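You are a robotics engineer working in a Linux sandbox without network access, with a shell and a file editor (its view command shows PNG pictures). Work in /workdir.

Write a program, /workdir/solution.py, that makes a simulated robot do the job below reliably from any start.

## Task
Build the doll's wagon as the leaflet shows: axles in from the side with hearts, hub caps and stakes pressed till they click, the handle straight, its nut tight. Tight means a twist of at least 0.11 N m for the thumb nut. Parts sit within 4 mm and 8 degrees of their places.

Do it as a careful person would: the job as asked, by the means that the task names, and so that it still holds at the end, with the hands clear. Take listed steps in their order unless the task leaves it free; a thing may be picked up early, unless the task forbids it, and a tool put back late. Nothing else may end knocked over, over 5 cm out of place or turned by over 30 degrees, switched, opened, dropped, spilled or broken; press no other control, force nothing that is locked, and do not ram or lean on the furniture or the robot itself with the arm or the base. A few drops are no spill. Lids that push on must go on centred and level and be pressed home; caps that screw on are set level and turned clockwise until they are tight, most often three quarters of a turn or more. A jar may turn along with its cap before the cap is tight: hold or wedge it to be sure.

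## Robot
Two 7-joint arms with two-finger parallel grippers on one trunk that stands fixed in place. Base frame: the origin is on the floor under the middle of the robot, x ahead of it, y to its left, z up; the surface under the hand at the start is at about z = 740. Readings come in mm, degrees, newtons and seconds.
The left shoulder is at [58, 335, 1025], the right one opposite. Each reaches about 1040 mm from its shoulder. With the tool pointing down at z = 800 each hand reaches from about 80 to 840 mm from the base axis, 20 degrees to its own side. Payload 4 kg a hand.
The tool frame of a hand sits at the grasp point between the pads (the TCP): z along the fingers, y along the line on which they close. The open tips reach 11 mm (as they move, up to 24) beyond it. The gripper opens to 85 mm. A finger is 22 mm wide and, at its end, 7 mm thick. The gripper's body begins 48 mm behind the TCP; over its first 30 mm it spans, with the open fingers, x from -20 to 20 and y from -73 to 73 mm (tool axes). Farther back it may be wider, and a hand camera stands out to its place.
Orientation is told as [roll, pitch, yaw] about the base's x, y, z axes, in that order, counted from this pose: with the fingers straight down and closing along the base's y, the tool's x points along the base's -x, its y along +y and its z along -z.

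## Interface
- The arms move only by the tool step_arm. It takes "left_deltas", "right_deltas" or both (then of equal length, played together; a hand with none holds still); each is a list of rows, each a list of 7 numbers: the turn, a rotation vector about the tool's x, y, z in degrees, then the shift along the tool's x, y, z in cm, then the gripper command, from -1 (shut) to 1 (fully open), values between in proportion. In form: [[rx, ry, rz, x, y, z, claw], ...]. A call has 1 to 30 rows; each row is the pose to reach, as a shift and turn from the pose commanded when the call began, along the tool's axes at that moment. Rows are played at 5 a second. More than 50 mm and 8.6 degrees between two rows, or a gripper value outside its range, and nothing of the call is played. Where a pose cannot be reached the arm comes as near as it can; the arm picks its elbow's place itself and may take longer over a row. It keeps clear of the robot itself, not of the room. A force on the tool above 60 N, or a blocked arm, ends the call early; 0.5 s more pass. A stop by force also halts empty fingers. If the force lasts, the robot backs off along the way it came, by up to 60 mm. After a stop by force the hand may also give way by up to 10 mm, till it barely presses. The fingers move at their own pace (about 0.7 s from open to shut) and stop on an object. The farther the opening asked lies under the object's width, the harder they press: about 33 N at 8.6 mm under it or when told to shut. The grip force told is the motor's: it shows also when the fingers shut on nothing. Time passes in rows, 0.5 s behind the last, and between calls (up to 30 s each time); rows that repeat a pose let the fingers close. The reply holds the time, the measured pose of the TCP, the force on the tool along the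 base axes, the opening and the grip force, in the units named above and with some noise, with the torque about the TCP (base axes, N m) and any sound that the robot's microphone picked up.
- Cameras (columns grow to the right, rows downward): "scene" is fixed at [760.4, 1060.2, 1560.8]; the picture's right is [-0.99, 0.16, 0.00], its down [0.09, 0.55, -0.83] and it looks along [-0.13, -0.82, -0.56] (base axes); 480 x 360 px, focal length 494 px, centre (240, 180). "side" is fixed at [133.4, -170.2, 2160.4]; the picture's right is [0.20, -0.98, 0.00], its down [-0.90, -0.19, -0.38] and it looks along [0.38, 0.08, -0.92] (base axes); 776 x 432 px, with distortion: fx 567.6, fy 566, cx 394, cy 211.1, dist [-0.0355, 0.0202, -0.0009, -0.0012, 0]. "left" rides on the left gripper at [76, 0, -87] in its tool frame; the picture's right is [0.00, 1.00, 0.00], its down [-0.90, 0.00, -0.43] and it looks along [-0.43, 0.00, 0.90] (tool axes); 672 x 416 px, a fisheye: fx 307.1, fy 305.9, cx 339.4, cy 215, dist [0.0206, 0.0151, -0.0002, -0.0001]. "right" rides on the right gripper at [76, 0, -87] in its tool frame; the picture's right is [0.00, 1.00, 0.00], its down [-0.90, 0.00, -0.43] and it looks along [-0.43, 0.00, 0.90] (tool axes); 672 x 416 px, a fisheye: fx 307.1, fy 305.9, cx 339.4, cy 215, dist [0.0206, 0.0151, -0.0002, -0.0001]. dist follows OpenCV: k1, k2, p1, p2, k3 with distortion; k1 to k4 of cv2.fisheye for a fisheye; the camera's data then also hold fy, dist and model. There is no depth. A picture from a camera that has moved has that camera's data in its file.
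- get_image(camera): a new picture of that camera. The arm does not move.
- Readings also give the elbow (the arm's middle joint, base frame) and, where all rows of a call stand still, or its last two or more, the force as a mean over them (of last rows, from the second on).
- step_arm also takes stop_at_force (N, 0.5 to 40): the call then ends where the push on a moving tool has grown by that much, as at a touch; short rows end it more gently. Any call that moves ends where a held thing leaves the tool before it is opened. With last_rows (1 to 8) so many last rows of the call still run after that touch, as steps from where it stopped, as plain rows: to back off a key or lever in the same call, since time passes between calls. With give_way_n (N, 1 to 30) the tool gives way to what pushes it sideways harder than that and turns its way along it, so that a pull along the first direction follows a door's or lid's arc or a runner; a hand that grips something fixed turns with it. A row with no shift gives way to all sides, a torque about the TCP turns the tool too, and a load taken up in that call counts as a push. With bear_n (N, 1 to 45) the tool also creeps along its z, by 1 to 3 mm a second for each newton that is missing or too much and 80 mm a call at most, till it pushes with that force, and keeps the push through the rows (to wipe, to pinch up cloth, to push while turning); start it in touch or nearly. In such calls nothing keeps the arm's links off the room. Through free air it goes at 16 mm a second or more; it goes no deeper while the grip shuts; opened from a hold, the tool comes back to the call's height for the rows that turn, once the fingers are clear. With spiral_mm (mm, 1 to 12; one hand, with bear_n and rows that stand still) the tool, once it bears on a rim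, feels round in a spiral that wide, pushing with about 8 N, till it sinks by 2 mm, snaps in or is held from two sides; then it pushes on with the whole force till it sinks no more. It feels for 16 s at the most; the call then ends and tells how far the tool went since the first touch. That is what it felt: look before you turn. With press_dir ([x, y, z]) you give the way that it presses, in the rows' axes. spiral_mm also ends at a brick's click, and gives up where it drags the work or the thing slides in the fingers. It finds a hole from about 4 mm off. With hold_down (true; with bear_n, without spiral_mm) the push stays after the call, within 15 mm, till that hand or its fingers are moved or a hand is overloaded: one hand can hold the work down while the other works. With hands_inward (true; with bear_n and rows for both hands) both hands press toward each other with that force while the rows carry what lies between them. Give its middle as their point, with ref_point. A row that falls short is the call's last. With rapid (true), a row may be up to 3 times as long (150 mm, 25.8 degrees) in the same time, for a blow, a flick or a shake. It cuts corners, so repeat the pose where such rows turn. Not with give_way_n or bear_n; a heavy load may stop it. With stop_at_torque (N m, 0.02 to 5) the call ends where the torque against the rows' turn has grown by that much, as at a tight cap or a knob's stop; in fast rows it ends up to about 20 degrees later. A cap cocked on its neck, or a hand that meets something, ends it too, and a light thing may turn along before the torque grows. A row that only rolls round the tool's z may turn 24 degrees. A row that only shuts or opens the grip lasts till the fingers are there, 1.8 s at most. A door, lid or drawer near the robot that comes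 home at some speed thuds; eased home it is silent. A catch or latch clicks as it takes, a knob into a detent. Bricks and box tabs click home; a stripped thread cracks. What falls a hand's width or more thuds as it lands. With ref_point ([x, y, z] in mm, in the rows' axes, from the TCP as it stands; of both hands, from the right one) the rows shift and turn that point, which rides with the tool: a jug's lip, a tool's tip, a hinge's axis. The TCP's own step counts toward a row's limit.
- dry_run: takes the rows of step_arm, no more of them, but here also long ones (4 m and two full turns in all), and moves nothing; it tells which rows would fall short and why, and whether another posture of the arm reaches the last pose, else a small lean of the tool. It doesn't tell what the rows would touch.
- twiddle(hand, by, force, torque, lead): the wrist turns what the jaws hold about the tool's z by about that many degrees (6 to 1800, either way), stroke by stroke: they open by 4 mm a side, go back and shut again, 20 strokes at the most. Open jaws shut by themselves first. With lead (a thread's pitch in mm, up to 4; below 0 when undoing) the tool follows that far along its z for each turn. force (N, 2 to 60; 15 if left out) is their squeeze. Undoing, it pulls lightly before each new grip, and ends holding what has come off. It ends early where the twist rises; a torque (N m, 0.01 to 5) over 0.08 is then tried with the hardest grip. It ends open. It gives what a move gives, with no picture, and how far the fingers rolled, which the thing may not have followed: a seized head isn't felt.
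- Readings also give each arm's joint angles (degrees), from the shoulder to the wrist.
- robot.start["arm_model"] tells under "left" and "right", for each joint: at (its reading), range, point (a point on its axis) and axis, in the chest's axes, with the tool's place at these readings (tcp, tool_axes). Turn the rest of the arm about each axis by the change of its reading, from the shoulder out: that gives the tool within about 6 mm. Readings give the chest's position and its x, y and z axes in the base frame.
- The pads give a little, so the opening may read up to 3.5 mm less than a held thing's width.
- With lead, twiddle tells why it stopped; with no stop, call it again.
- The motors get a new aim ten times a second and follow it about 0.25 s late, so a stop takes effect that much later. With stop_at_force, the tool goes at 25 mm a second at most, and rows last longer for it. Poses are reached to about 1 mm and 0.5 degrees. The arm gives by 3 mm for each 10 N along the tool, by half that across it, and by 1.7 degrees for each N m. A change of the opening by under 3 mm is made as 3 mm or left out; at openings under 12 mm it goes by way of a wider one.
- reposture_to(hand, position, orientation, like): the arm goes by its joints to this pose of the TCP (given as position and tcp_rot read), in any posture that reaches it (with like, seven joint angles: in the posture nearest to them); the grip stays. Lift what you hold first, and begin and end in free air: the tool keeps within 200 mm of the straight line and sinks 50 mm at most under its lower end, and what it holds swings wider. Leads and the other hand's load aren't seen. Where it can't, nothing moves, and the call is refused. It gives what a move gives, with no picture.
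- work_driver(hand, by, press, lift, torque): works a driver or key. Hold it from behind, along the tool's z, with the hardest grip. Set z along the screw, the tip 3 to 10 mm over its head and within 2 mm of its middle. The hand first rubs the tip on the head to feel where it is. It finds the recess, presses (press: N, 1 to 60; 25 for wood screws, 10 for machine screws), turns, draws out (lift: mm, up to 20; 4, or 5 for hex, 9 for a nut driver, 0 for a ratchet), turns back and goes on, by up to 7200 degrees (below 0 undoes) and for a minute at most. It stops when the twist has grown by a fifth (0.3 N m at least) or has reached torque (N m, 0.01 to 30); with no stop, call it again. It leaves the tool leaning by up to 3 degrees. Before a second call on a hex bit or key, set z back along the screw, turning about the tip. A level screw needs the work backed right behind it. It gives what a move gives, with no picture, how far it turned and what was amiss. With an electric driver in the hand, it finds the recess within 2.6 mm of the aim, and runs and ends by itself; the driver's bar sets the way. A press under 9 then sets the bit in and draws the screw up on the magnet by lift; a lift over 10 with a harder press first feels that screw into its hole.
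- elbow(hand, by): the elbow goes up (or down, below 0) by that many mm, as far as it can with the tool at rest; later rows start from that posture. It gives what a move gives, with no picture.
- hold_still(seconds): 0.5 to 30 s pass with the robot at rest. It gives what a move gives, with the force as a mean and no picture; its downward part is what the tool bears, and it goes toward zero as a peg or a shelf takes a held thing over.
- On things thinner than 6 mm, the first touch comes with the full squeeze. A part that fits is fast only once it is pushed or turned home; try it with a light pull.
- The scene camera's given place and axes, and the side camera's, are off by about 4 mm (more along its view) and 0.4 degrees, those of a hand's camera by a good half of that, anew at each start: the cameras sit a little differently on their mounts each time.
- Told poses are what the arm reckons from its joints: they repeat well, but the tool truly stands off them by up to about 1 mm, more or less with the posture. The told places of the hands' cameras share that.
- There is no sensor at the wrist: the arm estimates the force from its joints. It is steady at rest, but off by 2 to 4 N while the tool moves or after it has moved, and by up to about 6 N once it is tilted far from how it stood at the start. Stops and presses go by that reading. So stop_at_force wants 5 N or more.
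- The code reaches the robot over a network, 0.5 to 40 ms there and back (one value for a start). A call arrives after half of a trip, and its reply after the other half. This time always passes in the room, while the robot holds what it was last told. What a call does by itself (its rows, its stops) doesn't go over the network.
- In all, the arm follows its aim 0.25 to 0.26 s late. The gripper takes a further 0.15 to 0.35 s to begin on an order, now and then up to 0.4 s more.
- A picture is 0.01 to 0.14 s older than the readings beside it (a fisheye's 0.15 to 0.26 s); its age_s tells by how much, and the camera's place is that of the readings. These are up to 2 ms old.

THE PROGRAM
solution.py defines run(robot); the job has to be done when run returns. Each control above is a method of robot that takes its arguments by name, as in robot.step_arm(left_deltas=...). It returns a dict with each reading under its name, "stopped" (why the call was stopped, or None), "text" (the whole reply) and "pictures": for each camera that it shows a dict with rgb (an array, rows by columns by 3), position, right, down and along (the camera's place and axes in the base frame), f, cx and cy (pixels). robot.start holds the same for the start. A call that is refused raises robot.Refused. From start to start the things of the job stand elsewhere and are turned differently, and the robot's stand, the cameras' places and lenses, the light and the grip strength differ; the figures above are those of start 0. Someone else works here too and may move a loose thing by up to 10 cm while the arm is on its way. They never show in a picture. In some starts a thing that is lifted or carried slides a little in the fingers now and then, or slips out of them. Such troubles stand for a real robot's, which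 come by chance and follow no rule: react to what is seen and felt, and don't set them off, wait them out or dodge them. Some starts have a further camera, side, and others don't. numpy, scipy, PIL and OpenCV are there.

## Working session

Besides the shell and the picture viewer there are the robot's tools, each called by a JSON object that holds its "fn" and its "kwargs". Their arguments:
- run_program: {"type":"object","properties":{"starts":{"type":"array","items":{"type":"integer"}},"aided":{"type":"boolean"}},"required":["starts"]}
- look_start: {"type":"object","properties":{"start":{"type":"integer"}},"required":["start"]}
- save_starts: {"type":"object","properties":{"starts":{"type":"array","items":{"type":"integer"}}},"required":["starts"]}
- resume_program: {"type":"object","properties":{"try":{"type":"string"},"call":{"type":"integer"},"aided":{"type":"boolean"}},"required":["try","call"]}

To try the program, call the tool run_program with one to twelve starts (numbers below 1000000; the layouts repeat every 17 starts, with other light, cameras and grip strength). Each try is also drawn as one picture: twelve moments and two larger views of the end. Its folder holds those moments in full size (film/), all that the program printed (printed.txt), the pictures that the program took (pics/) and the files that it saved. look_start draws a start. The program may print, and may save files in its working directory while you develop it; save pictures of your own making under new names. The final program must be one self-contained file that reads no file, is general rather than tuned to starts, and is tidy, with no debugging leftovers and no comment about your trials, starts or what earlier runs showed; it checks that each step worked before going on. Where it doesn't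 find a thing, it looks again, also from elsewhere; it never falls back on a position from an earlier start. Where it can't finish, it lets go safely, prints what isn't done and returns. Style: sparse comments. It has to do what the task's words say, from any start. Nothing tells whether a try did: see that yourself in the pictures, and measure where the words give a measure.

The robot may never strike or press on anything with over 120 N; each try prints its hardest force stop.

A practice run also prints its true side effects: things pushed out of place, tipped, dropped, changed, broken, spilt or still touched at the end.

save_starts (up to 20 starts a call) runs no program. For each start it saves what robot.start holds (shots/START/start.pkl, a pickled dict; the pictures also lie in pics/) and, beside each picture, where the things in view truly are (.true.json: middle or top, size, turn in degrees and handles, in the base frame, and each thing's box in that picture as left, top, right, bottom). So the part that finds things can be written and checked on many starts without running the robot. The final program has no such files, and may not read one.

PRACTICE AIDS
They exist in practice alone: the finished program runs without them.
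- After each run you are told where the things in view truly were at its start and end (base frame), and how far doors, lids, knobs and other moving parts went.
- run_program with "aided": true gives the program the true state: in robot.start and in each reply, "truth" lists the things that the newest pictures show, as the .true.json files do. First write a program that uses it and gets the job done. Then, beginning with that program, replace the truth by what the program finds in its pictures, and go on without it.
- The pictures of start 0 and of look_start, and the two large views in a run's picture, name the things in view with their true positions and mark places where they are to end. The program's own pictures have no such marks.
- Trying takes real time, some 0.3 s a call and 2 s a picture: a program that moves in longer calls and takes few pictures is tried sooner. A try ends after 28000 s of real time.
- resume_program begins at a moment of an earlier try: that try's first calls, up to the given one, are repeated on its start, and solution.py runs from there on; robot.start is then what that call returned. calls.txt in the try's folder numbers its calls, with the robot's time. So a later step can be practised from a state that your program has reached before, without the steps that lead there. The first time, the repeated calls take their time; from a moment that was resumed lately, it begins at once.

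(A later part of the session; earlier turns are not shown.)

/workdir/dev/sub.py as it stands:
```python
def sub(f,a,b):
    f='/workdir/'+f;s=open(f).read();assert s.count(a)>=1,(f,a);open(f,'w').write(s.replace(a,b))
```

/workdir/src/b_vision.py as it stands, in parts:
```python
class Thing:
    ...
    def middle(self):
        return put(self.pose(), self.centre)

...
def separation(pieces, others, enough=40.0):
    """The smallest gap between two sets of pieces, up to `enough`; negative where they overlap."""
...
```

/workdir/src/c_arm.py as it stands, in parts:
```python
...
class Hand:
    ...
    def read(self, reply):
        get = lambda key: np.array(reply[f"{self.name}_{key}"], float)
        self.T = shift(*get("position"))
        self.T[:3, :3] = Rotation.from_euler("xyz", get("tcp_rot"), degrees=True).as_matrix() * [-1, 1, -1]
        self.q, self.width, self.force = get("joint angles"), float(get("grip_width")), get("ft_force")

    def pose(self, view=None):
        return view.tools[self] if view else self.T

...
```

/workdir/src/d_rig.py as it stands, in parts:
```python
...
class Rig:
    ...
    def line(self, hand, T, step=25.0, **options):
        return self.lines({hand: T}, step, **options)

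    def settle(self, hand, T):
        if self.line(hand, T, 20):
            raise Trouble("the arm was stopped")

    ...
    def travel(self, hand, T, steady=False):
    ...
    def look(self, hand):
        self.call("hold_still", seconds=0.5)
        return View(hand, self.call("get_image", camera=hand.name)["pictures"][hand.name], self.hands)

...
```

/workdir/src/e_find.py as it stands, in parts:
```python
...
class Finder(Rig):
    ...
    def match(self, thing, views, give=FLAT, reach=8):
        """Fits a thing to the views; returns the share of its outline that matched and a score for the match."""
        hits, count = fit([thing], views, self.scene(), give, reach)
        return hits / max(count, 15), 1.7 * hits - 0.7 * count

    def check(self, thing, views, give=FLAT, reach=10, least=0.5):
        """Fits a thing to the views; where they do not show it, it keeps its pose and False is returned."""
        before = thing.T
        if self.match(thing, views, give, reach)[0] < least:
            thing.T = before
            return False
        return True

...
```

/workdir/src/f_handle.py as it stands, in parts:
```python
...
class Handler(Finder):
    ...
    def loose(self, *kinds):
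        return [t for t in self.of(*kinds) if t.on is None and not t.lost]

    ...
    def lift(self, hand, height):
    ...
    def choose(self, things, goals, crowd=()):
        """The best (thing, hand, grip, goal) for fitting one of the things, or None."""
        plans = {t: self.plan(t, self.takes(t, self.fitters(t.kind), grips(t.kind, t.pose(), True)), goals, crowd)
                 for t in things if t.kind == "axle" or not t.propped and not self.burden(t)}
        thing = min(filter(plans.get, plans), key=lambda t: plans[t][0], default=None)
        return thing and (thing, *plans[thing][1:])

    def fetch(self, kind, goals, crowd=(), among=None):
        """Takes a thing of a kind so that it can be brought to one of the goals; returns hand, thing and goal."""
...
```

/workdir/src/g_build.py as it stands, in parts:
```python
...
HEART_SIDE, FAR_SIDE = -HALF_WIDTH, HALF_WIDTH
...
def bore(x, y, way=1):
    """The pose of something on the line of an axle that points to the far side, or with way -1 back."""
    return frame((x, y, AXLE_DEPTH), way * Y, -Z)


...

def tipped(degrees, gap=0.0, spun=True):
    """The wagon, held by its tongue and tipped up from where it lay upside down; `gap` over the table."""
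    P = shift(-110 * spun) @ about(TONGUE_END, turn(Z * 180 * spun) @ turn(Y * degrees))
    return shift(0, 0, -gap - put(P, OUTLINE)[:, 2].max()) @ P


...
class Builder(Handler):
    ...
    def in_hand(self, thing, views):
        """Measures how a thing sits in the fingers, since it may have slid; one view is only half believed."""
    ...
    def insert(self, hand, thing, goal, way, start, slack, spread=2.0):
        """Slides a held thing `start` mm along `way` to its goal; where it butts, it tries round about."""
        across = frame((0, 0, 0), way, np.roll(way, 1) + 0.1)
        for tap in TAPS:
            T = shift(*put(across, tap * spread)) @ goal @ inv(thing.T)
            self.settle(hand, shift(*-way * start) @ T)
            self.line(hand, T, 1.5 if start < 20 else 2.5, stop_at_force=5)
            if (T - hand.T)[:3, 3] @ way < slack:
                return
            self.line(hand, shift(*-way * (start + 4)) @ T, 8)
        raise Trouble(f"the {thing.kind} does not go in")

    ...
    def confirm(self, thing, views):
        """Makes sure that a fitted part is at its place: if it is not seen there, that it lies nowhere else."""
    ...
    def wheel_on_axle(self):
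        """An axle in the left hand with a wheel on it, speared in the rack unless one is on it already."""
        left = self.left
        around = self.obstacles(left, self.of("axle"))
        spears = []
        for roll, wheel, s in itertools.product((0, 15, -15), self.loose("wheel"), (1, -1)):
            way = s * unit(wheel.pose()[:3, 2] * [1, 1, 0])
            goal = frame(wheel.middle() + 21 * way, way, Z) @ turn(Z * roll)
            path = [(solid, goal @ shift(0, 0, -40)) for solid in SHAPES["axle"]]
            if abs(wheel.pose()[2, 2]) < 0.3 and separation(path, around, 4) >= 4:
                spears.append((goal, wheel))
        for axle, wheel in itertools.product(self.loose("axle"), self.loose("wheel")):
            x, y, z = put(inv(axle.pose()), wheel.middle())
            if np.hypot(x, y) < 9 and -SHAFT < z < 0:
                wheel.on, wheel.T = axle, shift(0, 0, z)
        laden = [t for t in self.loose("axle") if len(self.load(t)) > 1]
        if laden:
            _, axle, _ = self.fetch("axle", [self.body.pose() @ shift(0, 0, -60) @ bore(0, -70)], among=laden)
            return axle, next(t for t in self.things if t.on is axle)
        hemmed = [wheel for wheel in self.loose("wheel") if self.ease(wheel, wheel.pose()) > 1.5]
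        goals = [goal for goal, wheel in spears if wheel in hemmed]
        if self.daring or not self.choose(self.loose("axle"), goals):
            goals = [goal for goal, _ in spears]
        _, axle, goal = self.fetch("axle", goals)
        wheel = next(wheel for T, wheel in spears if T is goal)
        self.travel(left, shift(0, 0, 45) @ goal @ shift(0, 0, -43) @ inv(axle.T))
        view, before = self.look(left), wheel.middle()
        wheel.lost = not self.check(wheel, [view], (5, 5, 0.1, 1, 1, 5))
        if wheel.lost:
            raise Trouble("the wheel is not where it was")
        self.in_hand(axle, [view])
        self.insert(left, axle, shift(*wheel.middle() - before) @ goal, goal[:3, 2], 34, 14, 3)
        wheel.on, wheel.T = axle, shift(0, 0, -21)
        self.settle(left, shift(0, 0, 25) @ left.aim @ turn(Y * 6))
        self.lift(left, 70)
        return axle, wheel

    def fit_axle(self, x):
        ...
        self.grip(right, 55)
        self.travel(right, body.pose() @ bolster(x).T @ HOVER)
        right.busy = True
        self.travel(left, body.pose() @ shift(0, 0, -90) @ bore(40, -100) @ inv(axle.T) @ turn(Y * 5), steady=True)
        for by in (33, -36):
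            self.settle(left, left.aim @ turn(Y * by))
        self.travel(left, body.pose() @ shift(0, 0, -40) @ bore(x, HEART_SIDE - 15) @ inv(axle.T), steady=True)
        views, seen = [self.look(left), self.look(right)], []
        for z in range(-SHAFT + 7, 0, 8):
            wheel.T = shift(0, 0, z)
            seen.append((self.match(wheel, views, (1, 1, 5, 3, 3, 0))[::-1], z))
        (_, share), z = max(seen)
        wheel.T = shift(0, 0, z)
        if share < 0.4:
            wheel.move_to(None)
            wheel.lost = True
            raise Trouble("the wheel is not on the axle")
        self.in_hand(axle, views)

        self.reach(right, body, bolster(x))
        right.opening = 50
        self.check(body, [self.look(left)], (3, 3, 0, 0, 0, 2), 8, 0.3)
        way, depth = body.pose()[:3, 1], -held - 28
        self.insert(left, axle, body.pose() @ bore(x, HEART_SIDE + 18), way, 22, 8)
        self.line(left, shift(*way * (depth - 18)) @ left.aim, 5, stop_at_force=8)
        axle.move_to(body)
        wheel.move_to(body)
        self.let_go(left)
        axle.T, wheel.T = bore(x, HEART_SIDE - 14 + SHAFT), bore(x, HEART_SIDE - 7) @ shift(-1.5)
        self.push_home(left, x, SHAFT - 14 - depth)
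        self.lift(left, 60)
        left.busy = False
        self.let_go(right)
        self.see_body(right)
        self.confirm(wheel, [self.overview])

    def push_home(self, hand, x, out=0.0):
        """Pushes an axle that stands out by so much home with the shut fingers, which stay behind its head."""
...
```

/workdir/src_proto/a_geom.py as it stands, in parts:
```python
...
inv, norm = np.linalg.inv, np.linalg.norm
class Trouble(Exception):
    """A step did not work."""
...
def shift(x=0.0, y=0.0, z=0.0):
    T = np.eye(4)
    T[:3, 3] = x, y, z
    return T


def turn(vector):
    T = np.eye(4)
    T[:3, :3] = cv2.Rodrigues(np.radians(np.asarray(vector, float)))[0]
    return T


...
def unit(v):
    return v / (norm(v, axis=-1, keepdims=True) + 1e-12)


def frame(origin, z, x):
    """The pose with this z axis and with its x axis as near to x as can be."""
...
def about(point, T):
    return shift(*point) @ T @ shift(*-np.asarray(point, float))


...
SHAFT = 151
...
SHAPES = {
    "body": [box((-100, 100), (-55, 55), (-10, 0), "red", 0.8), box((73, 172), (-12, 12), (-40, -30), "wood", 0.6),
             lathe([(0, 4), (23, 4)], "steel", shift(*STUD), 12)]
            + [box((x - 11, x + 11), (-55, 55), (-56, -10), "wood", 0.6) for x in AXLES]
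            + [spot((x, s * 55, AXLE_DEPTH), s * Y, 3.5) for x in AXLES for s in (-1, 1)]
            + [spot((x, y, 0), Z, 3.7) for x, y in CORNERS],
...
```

```bash
cd /workdir && cat src/b_vision.py; cat dev/wrap.py dev/y1.py dev/y2.py build.sh lg
```

```text
class Thing:
    """A part or fixture. Its pose T counts from what it is on: the room, a hand or another thing."""

    def __init__(self, kind, T, on=None, solids=None):
        self.kind, self.T, self.on = kind, T, on
        self.solids = solids or SHAPES[kind]
        corners = np.vstack([s.corners for s in self.solids])
        self.centre = (corners.min(0) + corners.max(0)) / 2
        self.lost = self.propped = False

    def base(self, view=None):
        return np.eye(4) if self.on is None else self.on.pose(view)

    def pose(self, view=None):
        return self.base(view) @ self.T

    def middle(self):
        return put(self.pose(), self.centre)

    def move_to(self, on):
        T = self.pose()
        self.on = on
        self.T = inv(self.base()) @ T

    def rides(self, other):
        return self is other or self.on is other or isinstance(self.on, Thing) and self.on.rides(other)

    def pieces(self, view=None):
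        T = self.pose(view)
        return [(s, T) for s in self.solids]


def first_hit(origin, rays, pieces):
    """For each ray the index of the nearest piece it meets (-1 for none) and the distance."""
    who, depth = np.full(len(rays), -1), np.full(len(rays), np.inf)
    for i, (solid, T) in enumerate(pieces):
        start = (origin - T[:3, 3]) @ T[:3, :3]
        local = rays @ T[:3, :3]
        to = solid.centre - start
        near = np.flatnonzero(to @ to - (local @ to) ** 2 < solid.radius ** 2)
        if len(near):
            slope = local[near] @ solid.planes[:, :3].T + 1e-12
            t = -(solid.planes[:, :3] @ start + solid.planes[:, 3]) / slope
            enter, leave = np.where(slope < 0, t, -np.inf).max(1), np.where(slope > 0, t, np.inf).min(1)
            hit = (enter < leave) & (enter > 0) & (enter < depth[near])
            who[near[hit]], depth[near[hit]] = i, enter[hit]
    return who, depth


def separation(pieces, others, enough=40.0):
    """The smallest gap between two sets of pieces, up to `enough`; negative where they overlap."""
    pieces, others = ([p for p in group if not p[0].paint] for group in (pieces, others))
    if not pieces or not others:
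        return enough
    centres = np.array([put(T, s.centre) for s, T in pieces])
    radii = np.array([s.radius for s, _ in pieces])
    for b, B in others:
        back = inv(B)
        bound = b.distance(put(back, centres)) - radii
        for i in np.argsort(bound):
            if bound[i] >= enough:
                break
            a, A = pieces[i]
            enough = min(enough, b.distance(put(back @ A, a.skin)).min())
            if b.radius < 200:
                enough = min(enough, a.distance(put(inv(A) @ B, b.skin)).min())
    return enough


# ---------------------------------------------------------------- seeing

def ramp(x, low, high):
    return np.clip((x - low) / (high - low), 0, 1)


def sample(image, uv):
    uv = uv.astype(np.float32)
    return cv2.remap(image, uv[..., 0], uv[..., 1], cv2.INTER_LINEAR, borderMode=cv2.BORDER_REPLICATE)


class View:
    """A hand camera's picture, balanced so that the table is a neutral 1."""

    def __init__(self, hand, picture, hands):
        self.hand = hand
        self.tools = {h: h.T for h in hands}
        self.arms = [piece for h in hands for piece in h.pieces()]
        self.focal = np.array([picture["f"], picture["fy"]])
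        self.centre = np.array([picture["cx"], picture["cy"]])
        self.bend = np.r_[np.asarray(picture["dist"])[3::-1], 1]
        rgb = np.asarray(picture["rgb"], np.float32)
        self.size = np.array(rgb.shape[1::-1])
        few = cv2.blur(rgb, (5, 5))[::4, ::4].reshape(-1, 3) + 1
        few = few[few.sum(1) > np.percentile(few.sum(1), 50)]
        tint = few / few.mean(1, keepdims=True)
        if hand.tint is None:
            hand.tint = np.median(tint, 0)
        plain = norm(tint - hand.tint, axis=1) < 0.1
        white = np.median(few[plain], 0) if plain.sum() > 300 else hand.tint * np.median(few.mean(1))
        self.rgb = (rgb / white).astype(np.float32)
        self.maps = {}

    def pose(self):
        return self.tools[self.hand] @ self.hand.mount

    def lens(self, points):
        r = norm(points[..., :2], axis=-1, keepdims=True) + 1e-9
        t = np.arctan2(r, points[..., 2:])
        return points[..., :2] / r * t * np.polyval(self.bend, np.minimum(t * t, 2)) * self.focal + self.centre

    def project(self, points):
        return self.lens(put(inv(self.pose()), points))

    def rays(self, uv):
        xy = (uv - self.centre) / self.focal
        t = r = norm(xy, axis=-1, keepdims=True) + 1e-9
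        for _ in range(6):
            t = r / np.polyval(self.bend, t * t)
        return np.concatenate([xy / r * np.sin(t), np.cos(t)], -1) @ self.pose()[:3, :3].T

    def holds(self, uv, margin=4):
        inside = ((uv > margin) & (uv < self.size - 1 - margin)).all(-1)
        return inside & (norm(uv - self.centre, axis=-1) < 0.48 * self.size[0])

    def likeness(self, colour):
        if colour not in self.maps:
            soft = cv2.GaussianBlur(self.rgb, (0, 0), 0.7) + 0.04
            r, g, b = np.log(soft).transpose(2, 0, 1)
            value = soft.max(2)
            red = ramp(r - g - 0.5 * (g - b), 0.45, 0.95)
            warm = (g - b - 0.3 * np.maximum(r - g, 0)) * (1 - red)
            if colour == "hole":
                image = -np.log(value) / 0.7
            elif colour == "dot":
                image = ramp(value / cv2.morphologyEx(value, cv2.MORPH_CLOSE, np.ones((25, 25))), 0.8, 0.35)
            elif colour == "white":
                around = cv2.medianBlur(np.clip(value * 150, 0, 255).astype(np.uint8), 81) / np.float32(150)
                image = ramp(soft.min(2) / (around + 0.01), 0.85, 1.12)
            else:
                image = {"red": red, "blue": ramp(b - r, 0.25, 0.8), "wood": ramp(warm, 0.08, 0.28),
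                         "pale": ramp(warm, 0.05, 0.2) * ramp(warm, 0.55, 0.35) * ramp(value, 0.4, 0.8),
                         "brown": ramp(warm, 0.25, 0.45) * ramp(r - g, 0.12, 0.25),
                         "brass": ramp(warm, 0.35, 0.75), "yellow": ramp(2 * g - b - r, 0.35, 0.8),
                         "black": ramp(value, 0.55, 0.3) * ramp(warm, 0.35, 0.15) * (1 - red),
                         }.get(colour, 0 * red)
            self.maps[colour] = image.astype(np.float32)
        return self.maps[colour]

    def covered(self, pieces):
        """The mask of the pixels that these pieces fill."""
        mask = np.zeros(self.size[::-1], np.uint8)
        for solid, T in (p for p in pieces if p[0].colour):
            points = put(inv(self.pose()) @ T, solid.skin)
            uv = self.lens(points[unit(points)[:, 2] > 0.2])
            if len(uv) > 2:
                cv2.fillConvexPoly(mask, cv2.convexHull(uv.astype(np.int32)), 1)
        return cv2.dilate(mask, np.ones((7, 7)))

    def outline(self, solid, T):
        """Points round the solid's silhouette (its own frame), their pixels and the outward normals."""
        seen = inv(self.pose()) @ T
        corners = put(seen, solid.corners)
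        flat = corners @ frame((0, 0, 0), put(seen, solid.centre), X + 0.01 * Y)[:3, :3]
        flat = flat[:, :2] / np.maximum(flat[:, 2:], 1)
        ring = cv2.convexHull(flat.astype(np.float32) * 1000, returnPoints=False)[:, 0]
        ring = np.r_[ring, ring[0]]
        run = np.r_[0, np.cumsum(norm(np.diff(unit(corners[ring]), axis=0), axis=1))] * self.focal[0]
        count = int(np.clip(run[-1] / 3, 12, 160))
        at = (np.arange(count) + 0.5) * run[-1] / count
        points, ahead = (np.stack([np.interp(at + d, run, c) for c in solid.corners[ring].T], 1) for d in (0, 0.2))
        uv = self.lens(put(seen, points))
        along = unit(self.lens(put(seen, ahead)) - uv)
        return points, uv, np.stack([along[:, 1], -along[:, 0]], 1)

    def edges(self, thing, scene, reach):
        """Where the picture has the thing's outline: points, normals, matched offsets, found flags, solids."""
        T, origin = thing.pose(self), self.pose()[:3, 3]
        own = [s for s in thing.solids if s.colour not in ("white", "steel")]
        pieces = [(s, T) for s in own] + [(s, T) for s in thing.solids if s not in own]
        pieces += [p for p in scene + self.arms if p[0].colour]
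        rings = [self.outline(s, T) for s in own]
        index = np.concatenate([np.full(len(r[0]), i) for i, r in enumerate(rings)])
        points, uv, out = (np.vstack(part) for part in zip(*rings))
        probes = self.rays(np.vstack([uv - 0.8 * out, uv + 2.5 * out]))
        who, depth = (a.reshape(2, -1) for a in first_hit(origin, probes, pieces))
        colours = np.array([s.colour for s, _ in pieces] + ["table"])
        inner, outer = colours[index], colours[who[1]]
        paint = np.array([s.paint for s in own])[index]
        clear = (depth[1] > norm(put(T, points) - origin, axis=1) - 3) & (inner != outer)
        clear &= (inner != "black") | (outer != "finger")
        keep = (who[0] == index) & clear & self.holds(uv) & (~paint | (who[1] >= 0) & (who[1] < len(thing.solids)))
        points, uv, out, index, inner, outer = (a[keep] for a in (points, uv, out, index, inner, outer))
        if not len(points):
            return points, out, np.zeros(0), np.zeros(0, bool), index

        t = np.arange(-reach - 1.5, reach + 1.6, 0.5)
        line = uv[:, None] + t[:, None] * out[:, None]
        profile = np.zeros(line.shape[:2])
        for colour in set(inner):
            profile[inner == colour] = sample(self.likeness(colour), line[inner == colour])
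        for colour in set(outer) & {"red", "yellow", "black"}:
            some = (outer == colour) & (inner != "hole")
            if some.any():
                profile[some] = (profile[some] - sample(self.likeness(colour), line[some])) * 0.6
        step = np.minimum(profile[:, :-6] - profile[:, 6:], 1.5)
        best = (step * (1 - 0.4 * (t[3:-3] / reach) ** 2)).argmax(1)
        offset = t[3:-3][best]
        found = step[np.arange(len(best)), best] > 0.3
        for _ in range(2):
            rgb = sample(self.rgb, uv[:, None] + (offset[:, None] + np.linspace(-2, 2, 9))[..., None] * out[:, None])
            span = rgb[:, :1] - rgb[:, -1:]
            share = np.clip(((rgb - rgb[:, -1:]) * span).sum(2) / ((span * span).sum(2) + 1e-6), 0, 1)
            offset = offset + np.clip((share.sum(1) - 4.5) * 0.5, -0.8, 0.8)
        return points, out, (uv * out).sum(1) + offset, found, index


FLAT = (15, 15, 0, 0, 0, 10)
FREE = (10, 10, 10, 15, 15, 15)


def fit(things, views, others, give=FLAT, reach=8, tune=False):
    """Moves the things till their outlines match the views; `give` is how far each may go along and about
    the axes of what it is on. With `tune` the camera's mount moves too. Returns the outline points
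    that matched and those in view."""
    sigma = np.r_[np.tile(give, len(things)), np.array([3, 3, 3, 0.5, 0.5, 0.5]) * tune] + 1e-6
    total = np.zeros(len(sigma))
    for width in (reach, max(reach / 2, 3), 3, 2):
        marks = [(i, v, *v.edges(t, [p for o in others if o is not t for p in o.pieces(v)], width))
                 for i, t in enumerate(things) for v in views]
        for tolerance in (0.7 * width, 0.45 * width, 0.3 * width):
            H, g = np.diag(sigma ** -2), -total * sigma ** -2
            hits = count = 0
            for i, view, points, out, target, found, index in marks:
                thing = things[i]
                to_camera = inv(view.pose()) @ thing.base(view)
                placed = put(thing.T, points)
                seen = put(to_camera, placed)
                now = (view.lens(seen) * out).sum(1)
                slope = np.stack([(view.lens(seen + 0.1 * e) * out).sum(1) - now for e in np.eye(3)], 1) / 0.1
                pull = slope @ to_camera[:3, :3]
                J = np.hstack([pull, np.radians(np.cross(placed - put(thing.T, thing.centre), pull)),
                               -slope, -np.radians(np.cross(seen, slope))])
                error = target - now
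                sharp = np.array([3.0 if s.paint else 1.0 for s in thing.solids if s.colour not in ("white", "steel")])
                weight = found * sharp[index] / (1 + (error / tolerance) ** 2) ** 2 / 2
                slots = np.r_[6 * i:6 * i + 6, -6:0]
                H[np.ix_(slots, slots)] += J.T @ (J * weight[:, None])
                g[slots] += J.T @ (weight * error)
                hits += sharp[index] @ (found & (abs(error) < 1.3))
                count += sharp[index].sum()
            step = np.linalg.solve(H, g)
            total += step
            for thing, d in zip(things, step.reshape(-1, 6)):
                thing.T = shift(*d[:3]) @ about(put(thing.T, thing.centre), turn(d[3:])) @ thing.T
            if tune:
                views[0].hand.mount = views[0].hand.mount @ shift(*step[-6:-3]) @ turn(step[-3:])
    return hits, count


STANDING, OVER = turn(Y * 90), turn(X * 180)
WHEEL_SLOTS = [shift(x, y, 34) @ STANDING for x in (-28, 28) for y in (-40, 40)]
AXLE_SLOTS = [shift(86.5, y, 21) @ STANDING for y in (-22, 22)]
DECK = 69.7

# The ways each kind lies: its pose over a spot of the table, its colours with their heights, the turns to try.
LIES = {
    "body": [(OVER, {"red": 10, "wood": 50}, range(0, 360, 4)),
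             (shift(0, 0, DECK), {"red": DECK, "wood": 40}, range(0, 360, 4))],
    "rack": [(shift(), {"brown": 16, "black": 52}, range(0, 180, 4))],
    "cradle": [(shift(), {"brown": 12, "pale": 23}, range(0, 360, 3))],
    "block": [(shift(), {"brown": 18, "dot": 20}, range(0, 180, 3))],
    "long rail": [(shift(), {"white": 10, "dot": 10}, np.arange(0, 180, 1.5))],
    "short rail": [(shift(), {"blue": 7}, range(0, 180, 4))],
    "handle": [(shift(-45), {"red": 6}, range(0, 360, 5))],
    "nut": [(shift(), {"brass": 9}, [0]), (shift(-7, 0, 12) @ STANDING, {"brass": 16}, range(0, 180, 20))],
    "cap": [(OVER, {"blue": 8}, [0]), (shift(6.5, 0, 8.8) @ STANDING, {"blue": 11}, range(0, 360, 30)),
            (shift(0, 0, 13), {"blue": 8}, [0])],
    "stake": [(shift(23.8, 0, 10.8) @ turn(Y * 82), {"wood": 9}, range(0, 360, 12))],
    "wheel": [(shift(0, 0, 7), {"yellow": 14, "black": 12}, [0]),
              (shift(0, 0, 34) @ STANDING, {"black": 52}, range(0, 180, 10))],
    "axle": [(shift(81.5, 0, 2.9) @ turn(Y * 92.3), {"pale": 8}, range(0, 360, 2)),
             (shift(81.5, 0, 21) @ STANDING, {"pale": 23}, range(0, 360, 2))],
}
CONTENTS = {"rack": [("wheel", T) for T in WHEEL_SLOTS], "cradle": [("axle", T) for T in AXLE_SLOTS]}
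CELL = 2.0


def from_above(views, colour, height, corner, shape, blockers):
    """A map of the colour's likeness at that height over the table, merged from the views."""
    grid = np.dstack([*(np.indices(shape) * CELL + np.reshape(corner, (2, 1, 1))), np.full(shape, TABLE + height)])
    total, weights = np.zeros(shape), np.full(shape, 1e-4)
    for view in views:
        uv = view.project(grid)
        away = view.pose()[:3, 3] - grid
        far = norm(away, axis=2)
        hidden = view.covered(view.arms + [(s, T) for t in blockers for s, T in t.pieces(view)
                                           if put(T, s.corners)[:, 2].max() > TABLE + height + 3])
        weight = view.holds(uv) * (sample(hidden, uv) == 0) * (away[..., 2] / far) ** 3 * (300 / far) ** 2
        total += weight * sample(view.likeness(colour), uv)
        weights += weight
    return (total / weights).astype(np.float32)


def stencil(pieces, colour, yaw):
    """Positive where the pieces show the colour from above, negative round that."""
    half = int(max(norm(put(T, s.corners)[:, :2], axis=1).max() for s, T in pieces) / CELL) + 7
    mask = np.zeros((2 * half + 1,) * 2, np.uint8)
    for solid, T in sorted(pieces, key=lambda p: put(p[1], p[0].corners)[:, 2].max()):
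        xy = put(turn(Z * yaw) @ T, solid.corners)[:, 1::-1] / CELL + half
        shows = solid.colour == {"dot": "hole"}.get(colour, colour)
        cv2.fillConvexPoly(mask, cv2.convexHull((xy * 16).astype(np.int32)), int(shows), shift=4)
    inner = cv2.erode(mask, np.ones((3, 3))) + 0.3 * mask
    ring = cv2.dilate(mask, cv2.getStructuringElement(cv2.MORPH_ELLIPSE, (9, 9))) - mask
    return (inner / inner.sum() - ring / ring.sum()).astype(np.float32)


def search(pieces, colours, yaws, views, low, high, blockers, floor):
    """The best matches of pieces that lie on a floor between two corners, as (score, level pose)."""
    pad = len(stencil(pieces, next(iter(colours)), 0)) // 2
    corner = np.asarray(low, float) - pad * CELL
    shape = tuple((np.subtract(high, low) / CELL).astype(int) + 2 * pad + 1)
    maps = {c: from_above(views, c, floor + h, corner, shape, blockers) for c, h in colours.items()}
    best, best_yaw = np.zeros(np.subtract(shape, 2 * pad)), np.zeros(np.subtract(shape, 2 * pad))
    for yaw in yaws:
        parts = [np.maximum(cv2.matchTemplate(maps[c], stencil(pieces, c, yaw), cv2.TM_CCORR), 0) for c in colours]
        score = np.prod(parts, 0) ** (1 / len(parts))
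        best_yaw[score > best] = yaw
        best = np.maximum(best, score)
    for _ in range(25):
        i, j = np.unravel_index(best.argmax(), best.shape)
        yield best[i, j], level(low[0] + i * CELL, low[1] + j * CELL, best_yaw[i, j], TABLE + floor)
        cv2.circle(best, (int(j), int(i)), 9, 0, -1)


# ================= development wrapper
import sys, pickle, time, traceback, os, glob
np.set_printoptions(precision=1, suppress=True, linewidth=200)
_log = open('log.txt', 'w', buffering=1)
_N = [0, 0.0, 0]
def log(*a): print(f'[{_N[0]} {_N[1]:.0f}s]', *a, file=_log)
def _show(T): return f'{T[:3,3]} z{(T[:3,2]*57.3)} x{(T[:3,0]*57.3)}'
_call = Rig.call
def _logged(self, control, **k):
    _N[0] += 1
    try: r = _call(self, control, **k)
    except Exception as e:
        log('   REFUSED', control, e); raise
    if control != 'get_image':
        _N[1] = r['time']
        n = k.get('hand') or ('left' if 'left_deltas' in k else 'right' if 'right_deltas' in k else None)
        if n:
            h = self.left if n == 'left' else self.right
            extra = {a: np.round(b, 2).tolist() if not isinstance(b, str) else b for a, b in k.items() if a not in ('hand', 'position', 'orientation', 'like') and 'deltas' not in a}
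            known = set(self.__dict__.setdefault('_keys', list(r)))
            more = {a: b for a, b in r.items() if a not in known and 'joints allow' not in a and 'mean force' not in a}
            log('   ', control[:5], n[0], len(k.get(n + '_deltas', ())), h.T[:3, 3], 'w', round(h.width, 1), 'F', h.force, 'q', h.q.round().astype(int), extra or '', more or '', r['stopped'] or '')
    elif 'truth' in r: _truth[:] = r['truth']['things'] if isinstance(r['truth'], dict) else r['truth']
    self.reply = r
    return r
Rig.call = _logged
def _draw(v, things, others):
    U = []
    for t in things:
        P, out, tg, found, idx = v.edges(t, [p for o in others if o is not t for p in o.pieces(v)], 2)
        uv = v.project(put(t.pose(v), P)); U.append(np.c_[uv, found & (abs(tg - (uv * out).sum(1)) < 1.3)])
    U = np.vstack(U); im = cv2.resize(np.clip(v.rgb[..., ::-1] * 190, 0, 255).astype(np.uint8), None, fx=2, fy=2, interpolation=cv2.INTER_CUBIC)
    for x, y, ok in U: cv2.circle(im, (int((x + .5) * 32 - 8), int((y + .5) * 32 - 8)), 14, (0, 255, 0) if ok else (255, 0, 255), -1, cv2.LINE_AA, 4)
    return im[::-1, ::-1]
def _on(t): return getattr(t.on, 'name', getattr(t.on, 'kind', '-'))
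_match, _check, _recognise = Finder.match, Finder.check, Finder.recognise
_last = [0, None]
def _m(self, thing, views, *a, **k):
    r = _match(self, thing, views, *a, **k); _last[:] = r[0], thing.T; return r
def _shot(self, thing, views, T):
    _N[2] += 1; os.makedirs('fits', exist_ok=True); keep, thing.T = thing.T, T
    for i, v in enumerate(views[:2]): cv2.imwrite(f'fits/{_N[2]:03d}_{i}.jpg', _draw(v, [thing], self.scene()))
    thing.T = keep
def _c(self, thing, views, *a, **k):
    B = thing.T; r = _check(self, thing, views, *a, **k); T = _last[1]; _shot(self, thing, views, T)
    log(f'fit#{_N[2]}', sys._getframe(1).f_code.co_name, thing.kind, 'on', _on(thing), f'q={_last[0]:.2f}', 'ok' if r else 'FAIL', 'moved', put(T, thing.centre) - put(B, thing.centre), turn_of(T @ inv(B)), _err(self, thing))
    return r
def _r(self, thing, views, *a, **k):
    B = thing.middle(); r = _recognise(self, thing, views, *a, **k)
    if views: _shot(self, thing, views, thing.T)
    log(f'fit#{_N[2]}', 'recognise', thing.kind, 'ok' if r else 'FAIL', 'propped' * bool(thing.propped), 'moved', thing.middle() - B, 'at', thing.middle(), _err(self, thing))
    return r
Finder.match, Finder.check, Finder.recognise = _m, _c, _r
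_NAMES = {'stake': 'corner stake', 'body': 'doll wagon body', 'cap': 'hub cap', 'long rail': 'long side rail', 'short rail': 'short end rail', 'axle': 'wagon axle', 'handle': 'wagon handle', 'wheel': 'wagon wheel', 'nut': 'thumb nut'}
_truth = []
def _err(job, thing):
    c = [t for t in _truth if t['name'] == _NAMES.get(thing.kind)]
    if not c: return ''
    t = min(c, key=lambda t: norm(t['centre'] - thing.middle()))
    return f"true-{(t['centre'] - thing.middle()).round().astype(int)}" + (f" yaw{wrap(t['yaw'] - heading(thing.pose()[:3, 0])):.1f}" if thing.kind in ('body', *FLATS) else '') + f" tilt{t['tilt']}"
def mark(job, name):
    d = {k: v for k, v in job.__dict__.items() if k not in ('robot', 'reply')}; d['overview'] = None
    log('MARK', name, 'real', round(time.time() - _t0), 'cpu', round(time.process_time()))
    class P(pickle.Pickler):
        def persistent_id(s, o):
            if isinstance(o, Solid):
                for k, v in SHAPES.items():
                    if o in v: return ('s', k, v.index(o))
                return None
            if isinstance(o, type) and o in (Thing, Hand, Solid): return ('c', o.__name__)
            if isinstance(o, list):
                for k, v in SHAPES.items():
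                    if o is v: return ('l', k)
        def reducer_override(s, o):
            if type(o) in (Thing, Hand, Solid): return object.__new__, (type(o),), o.__dict__
            return NotImplemented
    with open(f'mark_{name}.pkl', 'wb') as f: P(f).dump((d, _N))
def restore(job, robot, path):
    class U(pickle.Unpickler):
        def persistent_load(s, p): return globals()[p[1]] if p[0] == 'c' else SHAPES[p[1]] if p[0] == 'l' else SHAPES[p[1]][p[2]]
    d, n = U(open(path, 'rb')).load(); job.__dict__.update(d); job.robot = robot; _N[:] = n
    for h in job.hands: h.aim = getattr(h, 'aim', h.T)
    return job
_t0 = time.time()
def guarded(f):
    def run(robot):
        try: f(robot)
        except Exception: print(traceback.format_exc()[-500:]);log(traceback.format_exc())
    return run
def resume(robot,run,name,cls=None):
    cls=cls or Builder
    return restore(cls.__new__(cls),robot,glob.glob(f'/workdir/runs/{run}*/mark_{name}.pkl')[0])
import hashlib
_vf=open('views.pkl','wb');_vinit=View.__init__
def _vlogged(self,hand,picture,hands):
    _vinit(self,hand,picture,hands)
    pickle.dump(dict(n=_N[0],hand=hand.name,pic={k:v for k,v in picture.items() if k!='rgb'},md5=hashlib.md5(np.ascontiguousarray(picture['rgb']).tobytes()).hexdigest(),hands={h.name:(h.T,h.q,h.width,h.mount,h.tint) for h in hands}),_vf);_vf.flush()
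View.__init__=_vlogged
_tinit = Trouble.__init__
def _tlogged(self, *a):
    _tinit(self, *a); log('TROUBLE', *a, [f'{f.name}:{f.lineno}' for f in traceback.extract_stack()[-6:-1]])
Trouble.__init__ = _tlogged
def _traced(cls, name):
    f = getattr(cls, name)
    def g(self, *a, **k):
        log('>', name, *[getattr(x, 'name', getattr(x, 'kind', '')) for x in a], *[x.middle() for x in a if isinstance(x, Thing)],
            *[f'slant {angle(x.T[:3,2],Z):.0f} at {x.T[:3,3]} open {x.opening:.0f} pen {x.penalty:.1f}' for x in a if isinstance(x, Grip)])
        return f(self, *a, **k)
    setattr(cls, name, g)
for _n in ('take', 'set_down', 'locate', 'tidy_up', 'insert', 'push_home', 'press', 'screw', 'present'): _traced(Builder, _n)
_steps, _count, LIMIT = Builder.steps, [0], [99, None]
class Halt(Exception): pass
def _marked(self):
    for x in _steps(self):
        if sys._getframe(1).f_code.co_name == '<lambda>':
            _count[0] += 1; mark(self, f'{_N[0]}'); log('STEP', x[0])
            if x[0] == LIMIT[1] or self.__dict__.get('troubles', 0) > LIMIT[0]: raise Halt(x[0])
        yield x
Builder.steps = _marked
_tidy = Builder.tidy_up
def _tidied(self):
    self.troubles = self.__dict__.get('troubles', 0) + 1
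    if self.troubles > LIMIT[0]: raise Halt('troubles')
    _tidy(self)
Builder.tidy_up = _tidied
def verdict(job):
    seen = {}
    for h in job.hands:
        try: job.attempt(job.see_body, h)
        except Exception: continue
        for t in _truth: seen[t['name'], tuple(t['centre'])] = t
    body = next((t for t in seen.values() if 'body' in t['name']), None)
    if body:
        B = inv(level(*body['centre'][:2], body['yaw'], body['centre'][2]) @ shift(-36, 0, 28))
        for t in sorted(seen.values(), key=lambda t: t['name']): log('END', t['name'], put(B, t['centre']), round(wrap(t['yaw'] - body['yaw'])), t['tilt'])
def full(robot, job=None):
    try:
        if job is None:
            job = Builder(robot); job.survey(); mark(job, 'survey')
            for h in job.hands: D = inv(MOUNT) @ h.mount; log('mount', h.name, D[:3, 3], turn_of(D))
            job.choose_places(); log({k: (P[:2, 3], round(heading(P[:3, 0]))) for k, P in job.places.items()})
        job.build(); print('left:', [x[0] for x in _steps(job)][:2], round(_N[1])); verdict(job)
    except Halt as e: print('halt', e, round(_N[1]))
LIMIT[:] = 2, None
run = guarded(full)
def tr(job,h,*names):
    job.look(h);return [t for t in _truth if any(n in t['name'] for n in names)]
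class Done(Exception): pass
def ins(self,hand,thing,goal,way,start,slack,spread=2):
    wheel=min(self.loose('wheel'),key=lambda w:norm(w.middle()-goal[:3,3]));x0=goal[:3,0]
    for p,dz in ((8,.7),(8,2),(8,-.7),(0,1.2),(12,1)):
        n=unit(wheel.pose()[:3,2]*[1,1,0]);n=n*np.sign(n@way);face=wheel.middle()-7*n+dz*Z
        d=lambda a:unit(n-Z*np.tan(np.radians(a)))
        at=lambda s:frame(face+d(p*.62)*s,d(p),x0)@inv(thing.T)
        self.settle(hand,at(-8));w0=min(tr(self,hand,'wheel'),key=lambda t:norm(t['centre']-face))
        r=self.line(hand,at(25),2.5,stop_at_force=5);T=tr(self,hand,'wheel','axle');w=min((t for t in T if 'wheel' in t['name']),key=lambda t:norm(t['centre']-face))
        print(p,dz,'moved',round(np.subtract(w['centre'],w0['centre'])@n),'tilt',w0['tilt'],w['tilt'],'axle',[t['tilt'] for t in T if 'axle' in t['name']][:1],bool(r))
        self.line(hand,at(-14),2.5);v=self.look(hand);self.check(wheel,[v],(8,8,.3,8,8,8),25);self.check(wheel,[v],(3,3,.3,3,3,3))
    raise Done
Builder.insert=ins
@guarded
def run(robot):
    job=Builder(robot);job.survey();job.choose_places()
    try: job.wheel_on_axle()
    except Done: pass
#!/bin/bash
cd /workdir
if [ -n "$1" ]; then cat src/[a-y]_*.py dev/wrap.py "$@" > solution.py; else cat src/[a-z]_*.py > solution.py; fi
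python3 -m py_compile solution.py && wc -l solution.py
#!/bin/bash
# lg run [pattern]: compact log
f=$(ls -d /workdir/runs/$1* | head -1)/log.txt
sed -e 's/ q \[[^]]*\]//' -e 's/  */ /g' -e "s/{'stopped in row[^}]*}//" -e 's/the force on the tool changed by as much as was asked.*/FORCE/' $f | grep -E "${2:-.}" | cut -c1-${3:-170}
```

```bash
cd /workdir && cat dev/sub.py && cat > /tmp/e1.py <<'EOF'
exec(open('dev/sub.py').read())
f='src/g_build.py'
sub(f,'''def tipped(degrees''','''def spear(wheel, side, roll, depth):
    """An axle that far through a standing wheel; it points a little down, or the wheel would tip and jam on it."""
    way = side * unit(wheel.pose()[:3, 2] * [1, 1, 0])
    tip = wheel.middle() - 7 * way + 0.7 * Z + depth * (way - 0.087 * Z)
    return frame(tip, way - 0.14 * Z, Z) @ turn(Z * roll)


def tipped(degrees''')
sub(f,'''        for roll, wheel, s in itertools.product((0, 15, -15), self.loose("wheel"), (1, -1)):
            way = s * unit(wheel.pose()[:3, 2] * [1, 1, 0])
            goal = frame(wheel.middle() + 21 * way, way, Z) @ turn(Z * roll)
            path = [(solid, goal @ shift(0, 0, -40)) for solid in SHAPES["axle"]]
            if abs(wheel.pose()[2, 2]) < 0.3 and separation(path, around, 4) >= 4:
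                spears.append((goal, wheel))
''','''        for roll, wheel, side in itertools.product((0, 15, -15), self.loose("wheel"), (1, -1)):
            path = [(solid, spear(wheel, side, roll, -12)) for solid in SHAPES["axle"]]
            if abs(wheel.pose()[2, 2]) < 0.4 and separation(path, around, 4) >= 4:
                spears.append((spear(wheel, side, roll, 25), wheel, side, roll))
''')
sub(f,'''        goals = [goal for goal, wheel in spears if wheel in hemmed]
        if self.daring or not self.choose(self.loose("axle"), goals):
            goals = [goal for goal, _ in spears]
        _, axle, goal = self.fetch("axle", goals)
        wheel = next(wheel for T, wheel in spears if T is goal)
        self.travel(left, shift(0, 0, 45) @ goal @ shift(0, 0, -43) @ inv(axle.T))
        view, before = self.look(left), wheel.middle()
        wheel.lost = not self.check(wheel, [view], (5, 5, 0.1, 1, 1, 5))
        if wheel.lost:
            raise Trouble("the wheel is not where it was")
        self.in_hand(axle, [view])
        self.insert(left, axle, shift(*wheel.middle() - before) @ goal, goal[:3, 2], 34, 14, 3)
        wheel.on, wheel.T = axle, shift(0, 0, -21)
        self.settle(left, shift(0, 0, 25) @ left.aim @ turn(Y * 6))
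        self.lift(left, 70)
''','''        goals = [goal for goal, wheel, *_ in spears if wheel in hemmed]
        if self.daring or not self.choose(self.loose("axle"), goals):
            goals = [goal for goal, *_ in spears]
        _, axle, goal = self.fetch("axle", goals)
        wheel, *how = next(rest for T, *rest in spears if T is goal)
        self.travel(left, shift(0, 0, 45) @ spear(wheel, *how, -18) @ inv(axle.T))
        view = self.look(left)
        wheel.lost = not any(self.check(wheel, [view], (give, give, 0.1, 2, 2, 5), 2 * give, 0.55) for give in (5, 12))
        if wheel.lost:
            raise Trouble("the wheel is not where it was")
        self.in_hand(axle, [view])
        self.settle(left, spear(wheel, *how, -8) @ inv(axle.T))
        self.line(left, spear(wheel, *how, 25) @ inv(axle.T), 2.5, stop_at_force=5)
        tip_up = about(wheel.middle(), turn(unit(np.cross(goal[:3, 2], Z)) * 16))
        wheel.on, wheel.T = axle, shift(0, 0, -18)
        self.line(left, shift(0, 0, 25) @ tip_up @ left.aim, 5)
        self.lift(left, 70)
''')
sub(f,'''        for z in range(-SHAFT + 7, 0, 8):
            wheel.T = shift(0, 0, z)
            seen.append((self.match(wheel, views, (1, 1, 5, 3, 3, 0))[::-1], z))
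        (_, share), z = max(seen)
        wheel.T = shift(0, 0, z)
''','''        for z in range(int(held), 0, 4):
            wheel.T = shift(0, 0, z)
            seen.append((*self.match(wheel, views, (2, 2, 5, 8, 8, 0), 10)[::-1], wheel.T))
        _, share, wheel.T = max(seen, key=lambda match: match[0])
''')
sub(f,'''        self.check(body, [self.look(left)], (3, 3, 0, 0, 0, 2), 8, 0.3)
        way, depth = body.pose()[:3, 1], -held - 28
        self.insert(left, axle, body.pose() @ bore(x, HEART_SIDE + 18), way, 22, 8)
        self.line(left, shift(*way * (depth - 18)) @ left.aim, 5, stop_at_force=8)
''','''        depth = -held - 28
        self.insert(left, axle, body.pose() @ bore(x, HEART_SIDE + depth), body.pose()[:3, 1], depth + 4, depth - 30)
''')
sub(f,'''            self.line(hand, T, 1.5 if start < 20 else 2.5, stop_at_force=5)
''','''            self.line(hand, T, 1.5, stop_at_force=5)
''')
sub(f,'''        self.confirm(wheel, [self.overview])

    def push_home''','''        for part in (axle, wheel):
            self.confirm(part, [self.overview])

    def push_home''')
EOF
python3 /tmp/e1.py && ./build.sh dev/y1.py && ./mk 0 4 | tail -8
```

```text
def sub(f,a,b):
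    f='/workdir/'+f;s=open(f).read();assert s.count(a)>=1,(f,a);open(f,'w').write(s.replace(a,b))
2021 solution.py
{'axles': (490, -110, 0), 'wheels': (490, -150, 180), 'upright': (480, -160, 80)}

0 left 0 relays 6 sim 1705 cpu 67
{'axles': (490, -150, 0), 'wheels': (490, -150, 180), 'upright': (480, -160, 80)}

4 left 0 relays 6 sim 1728 cpu 59
```

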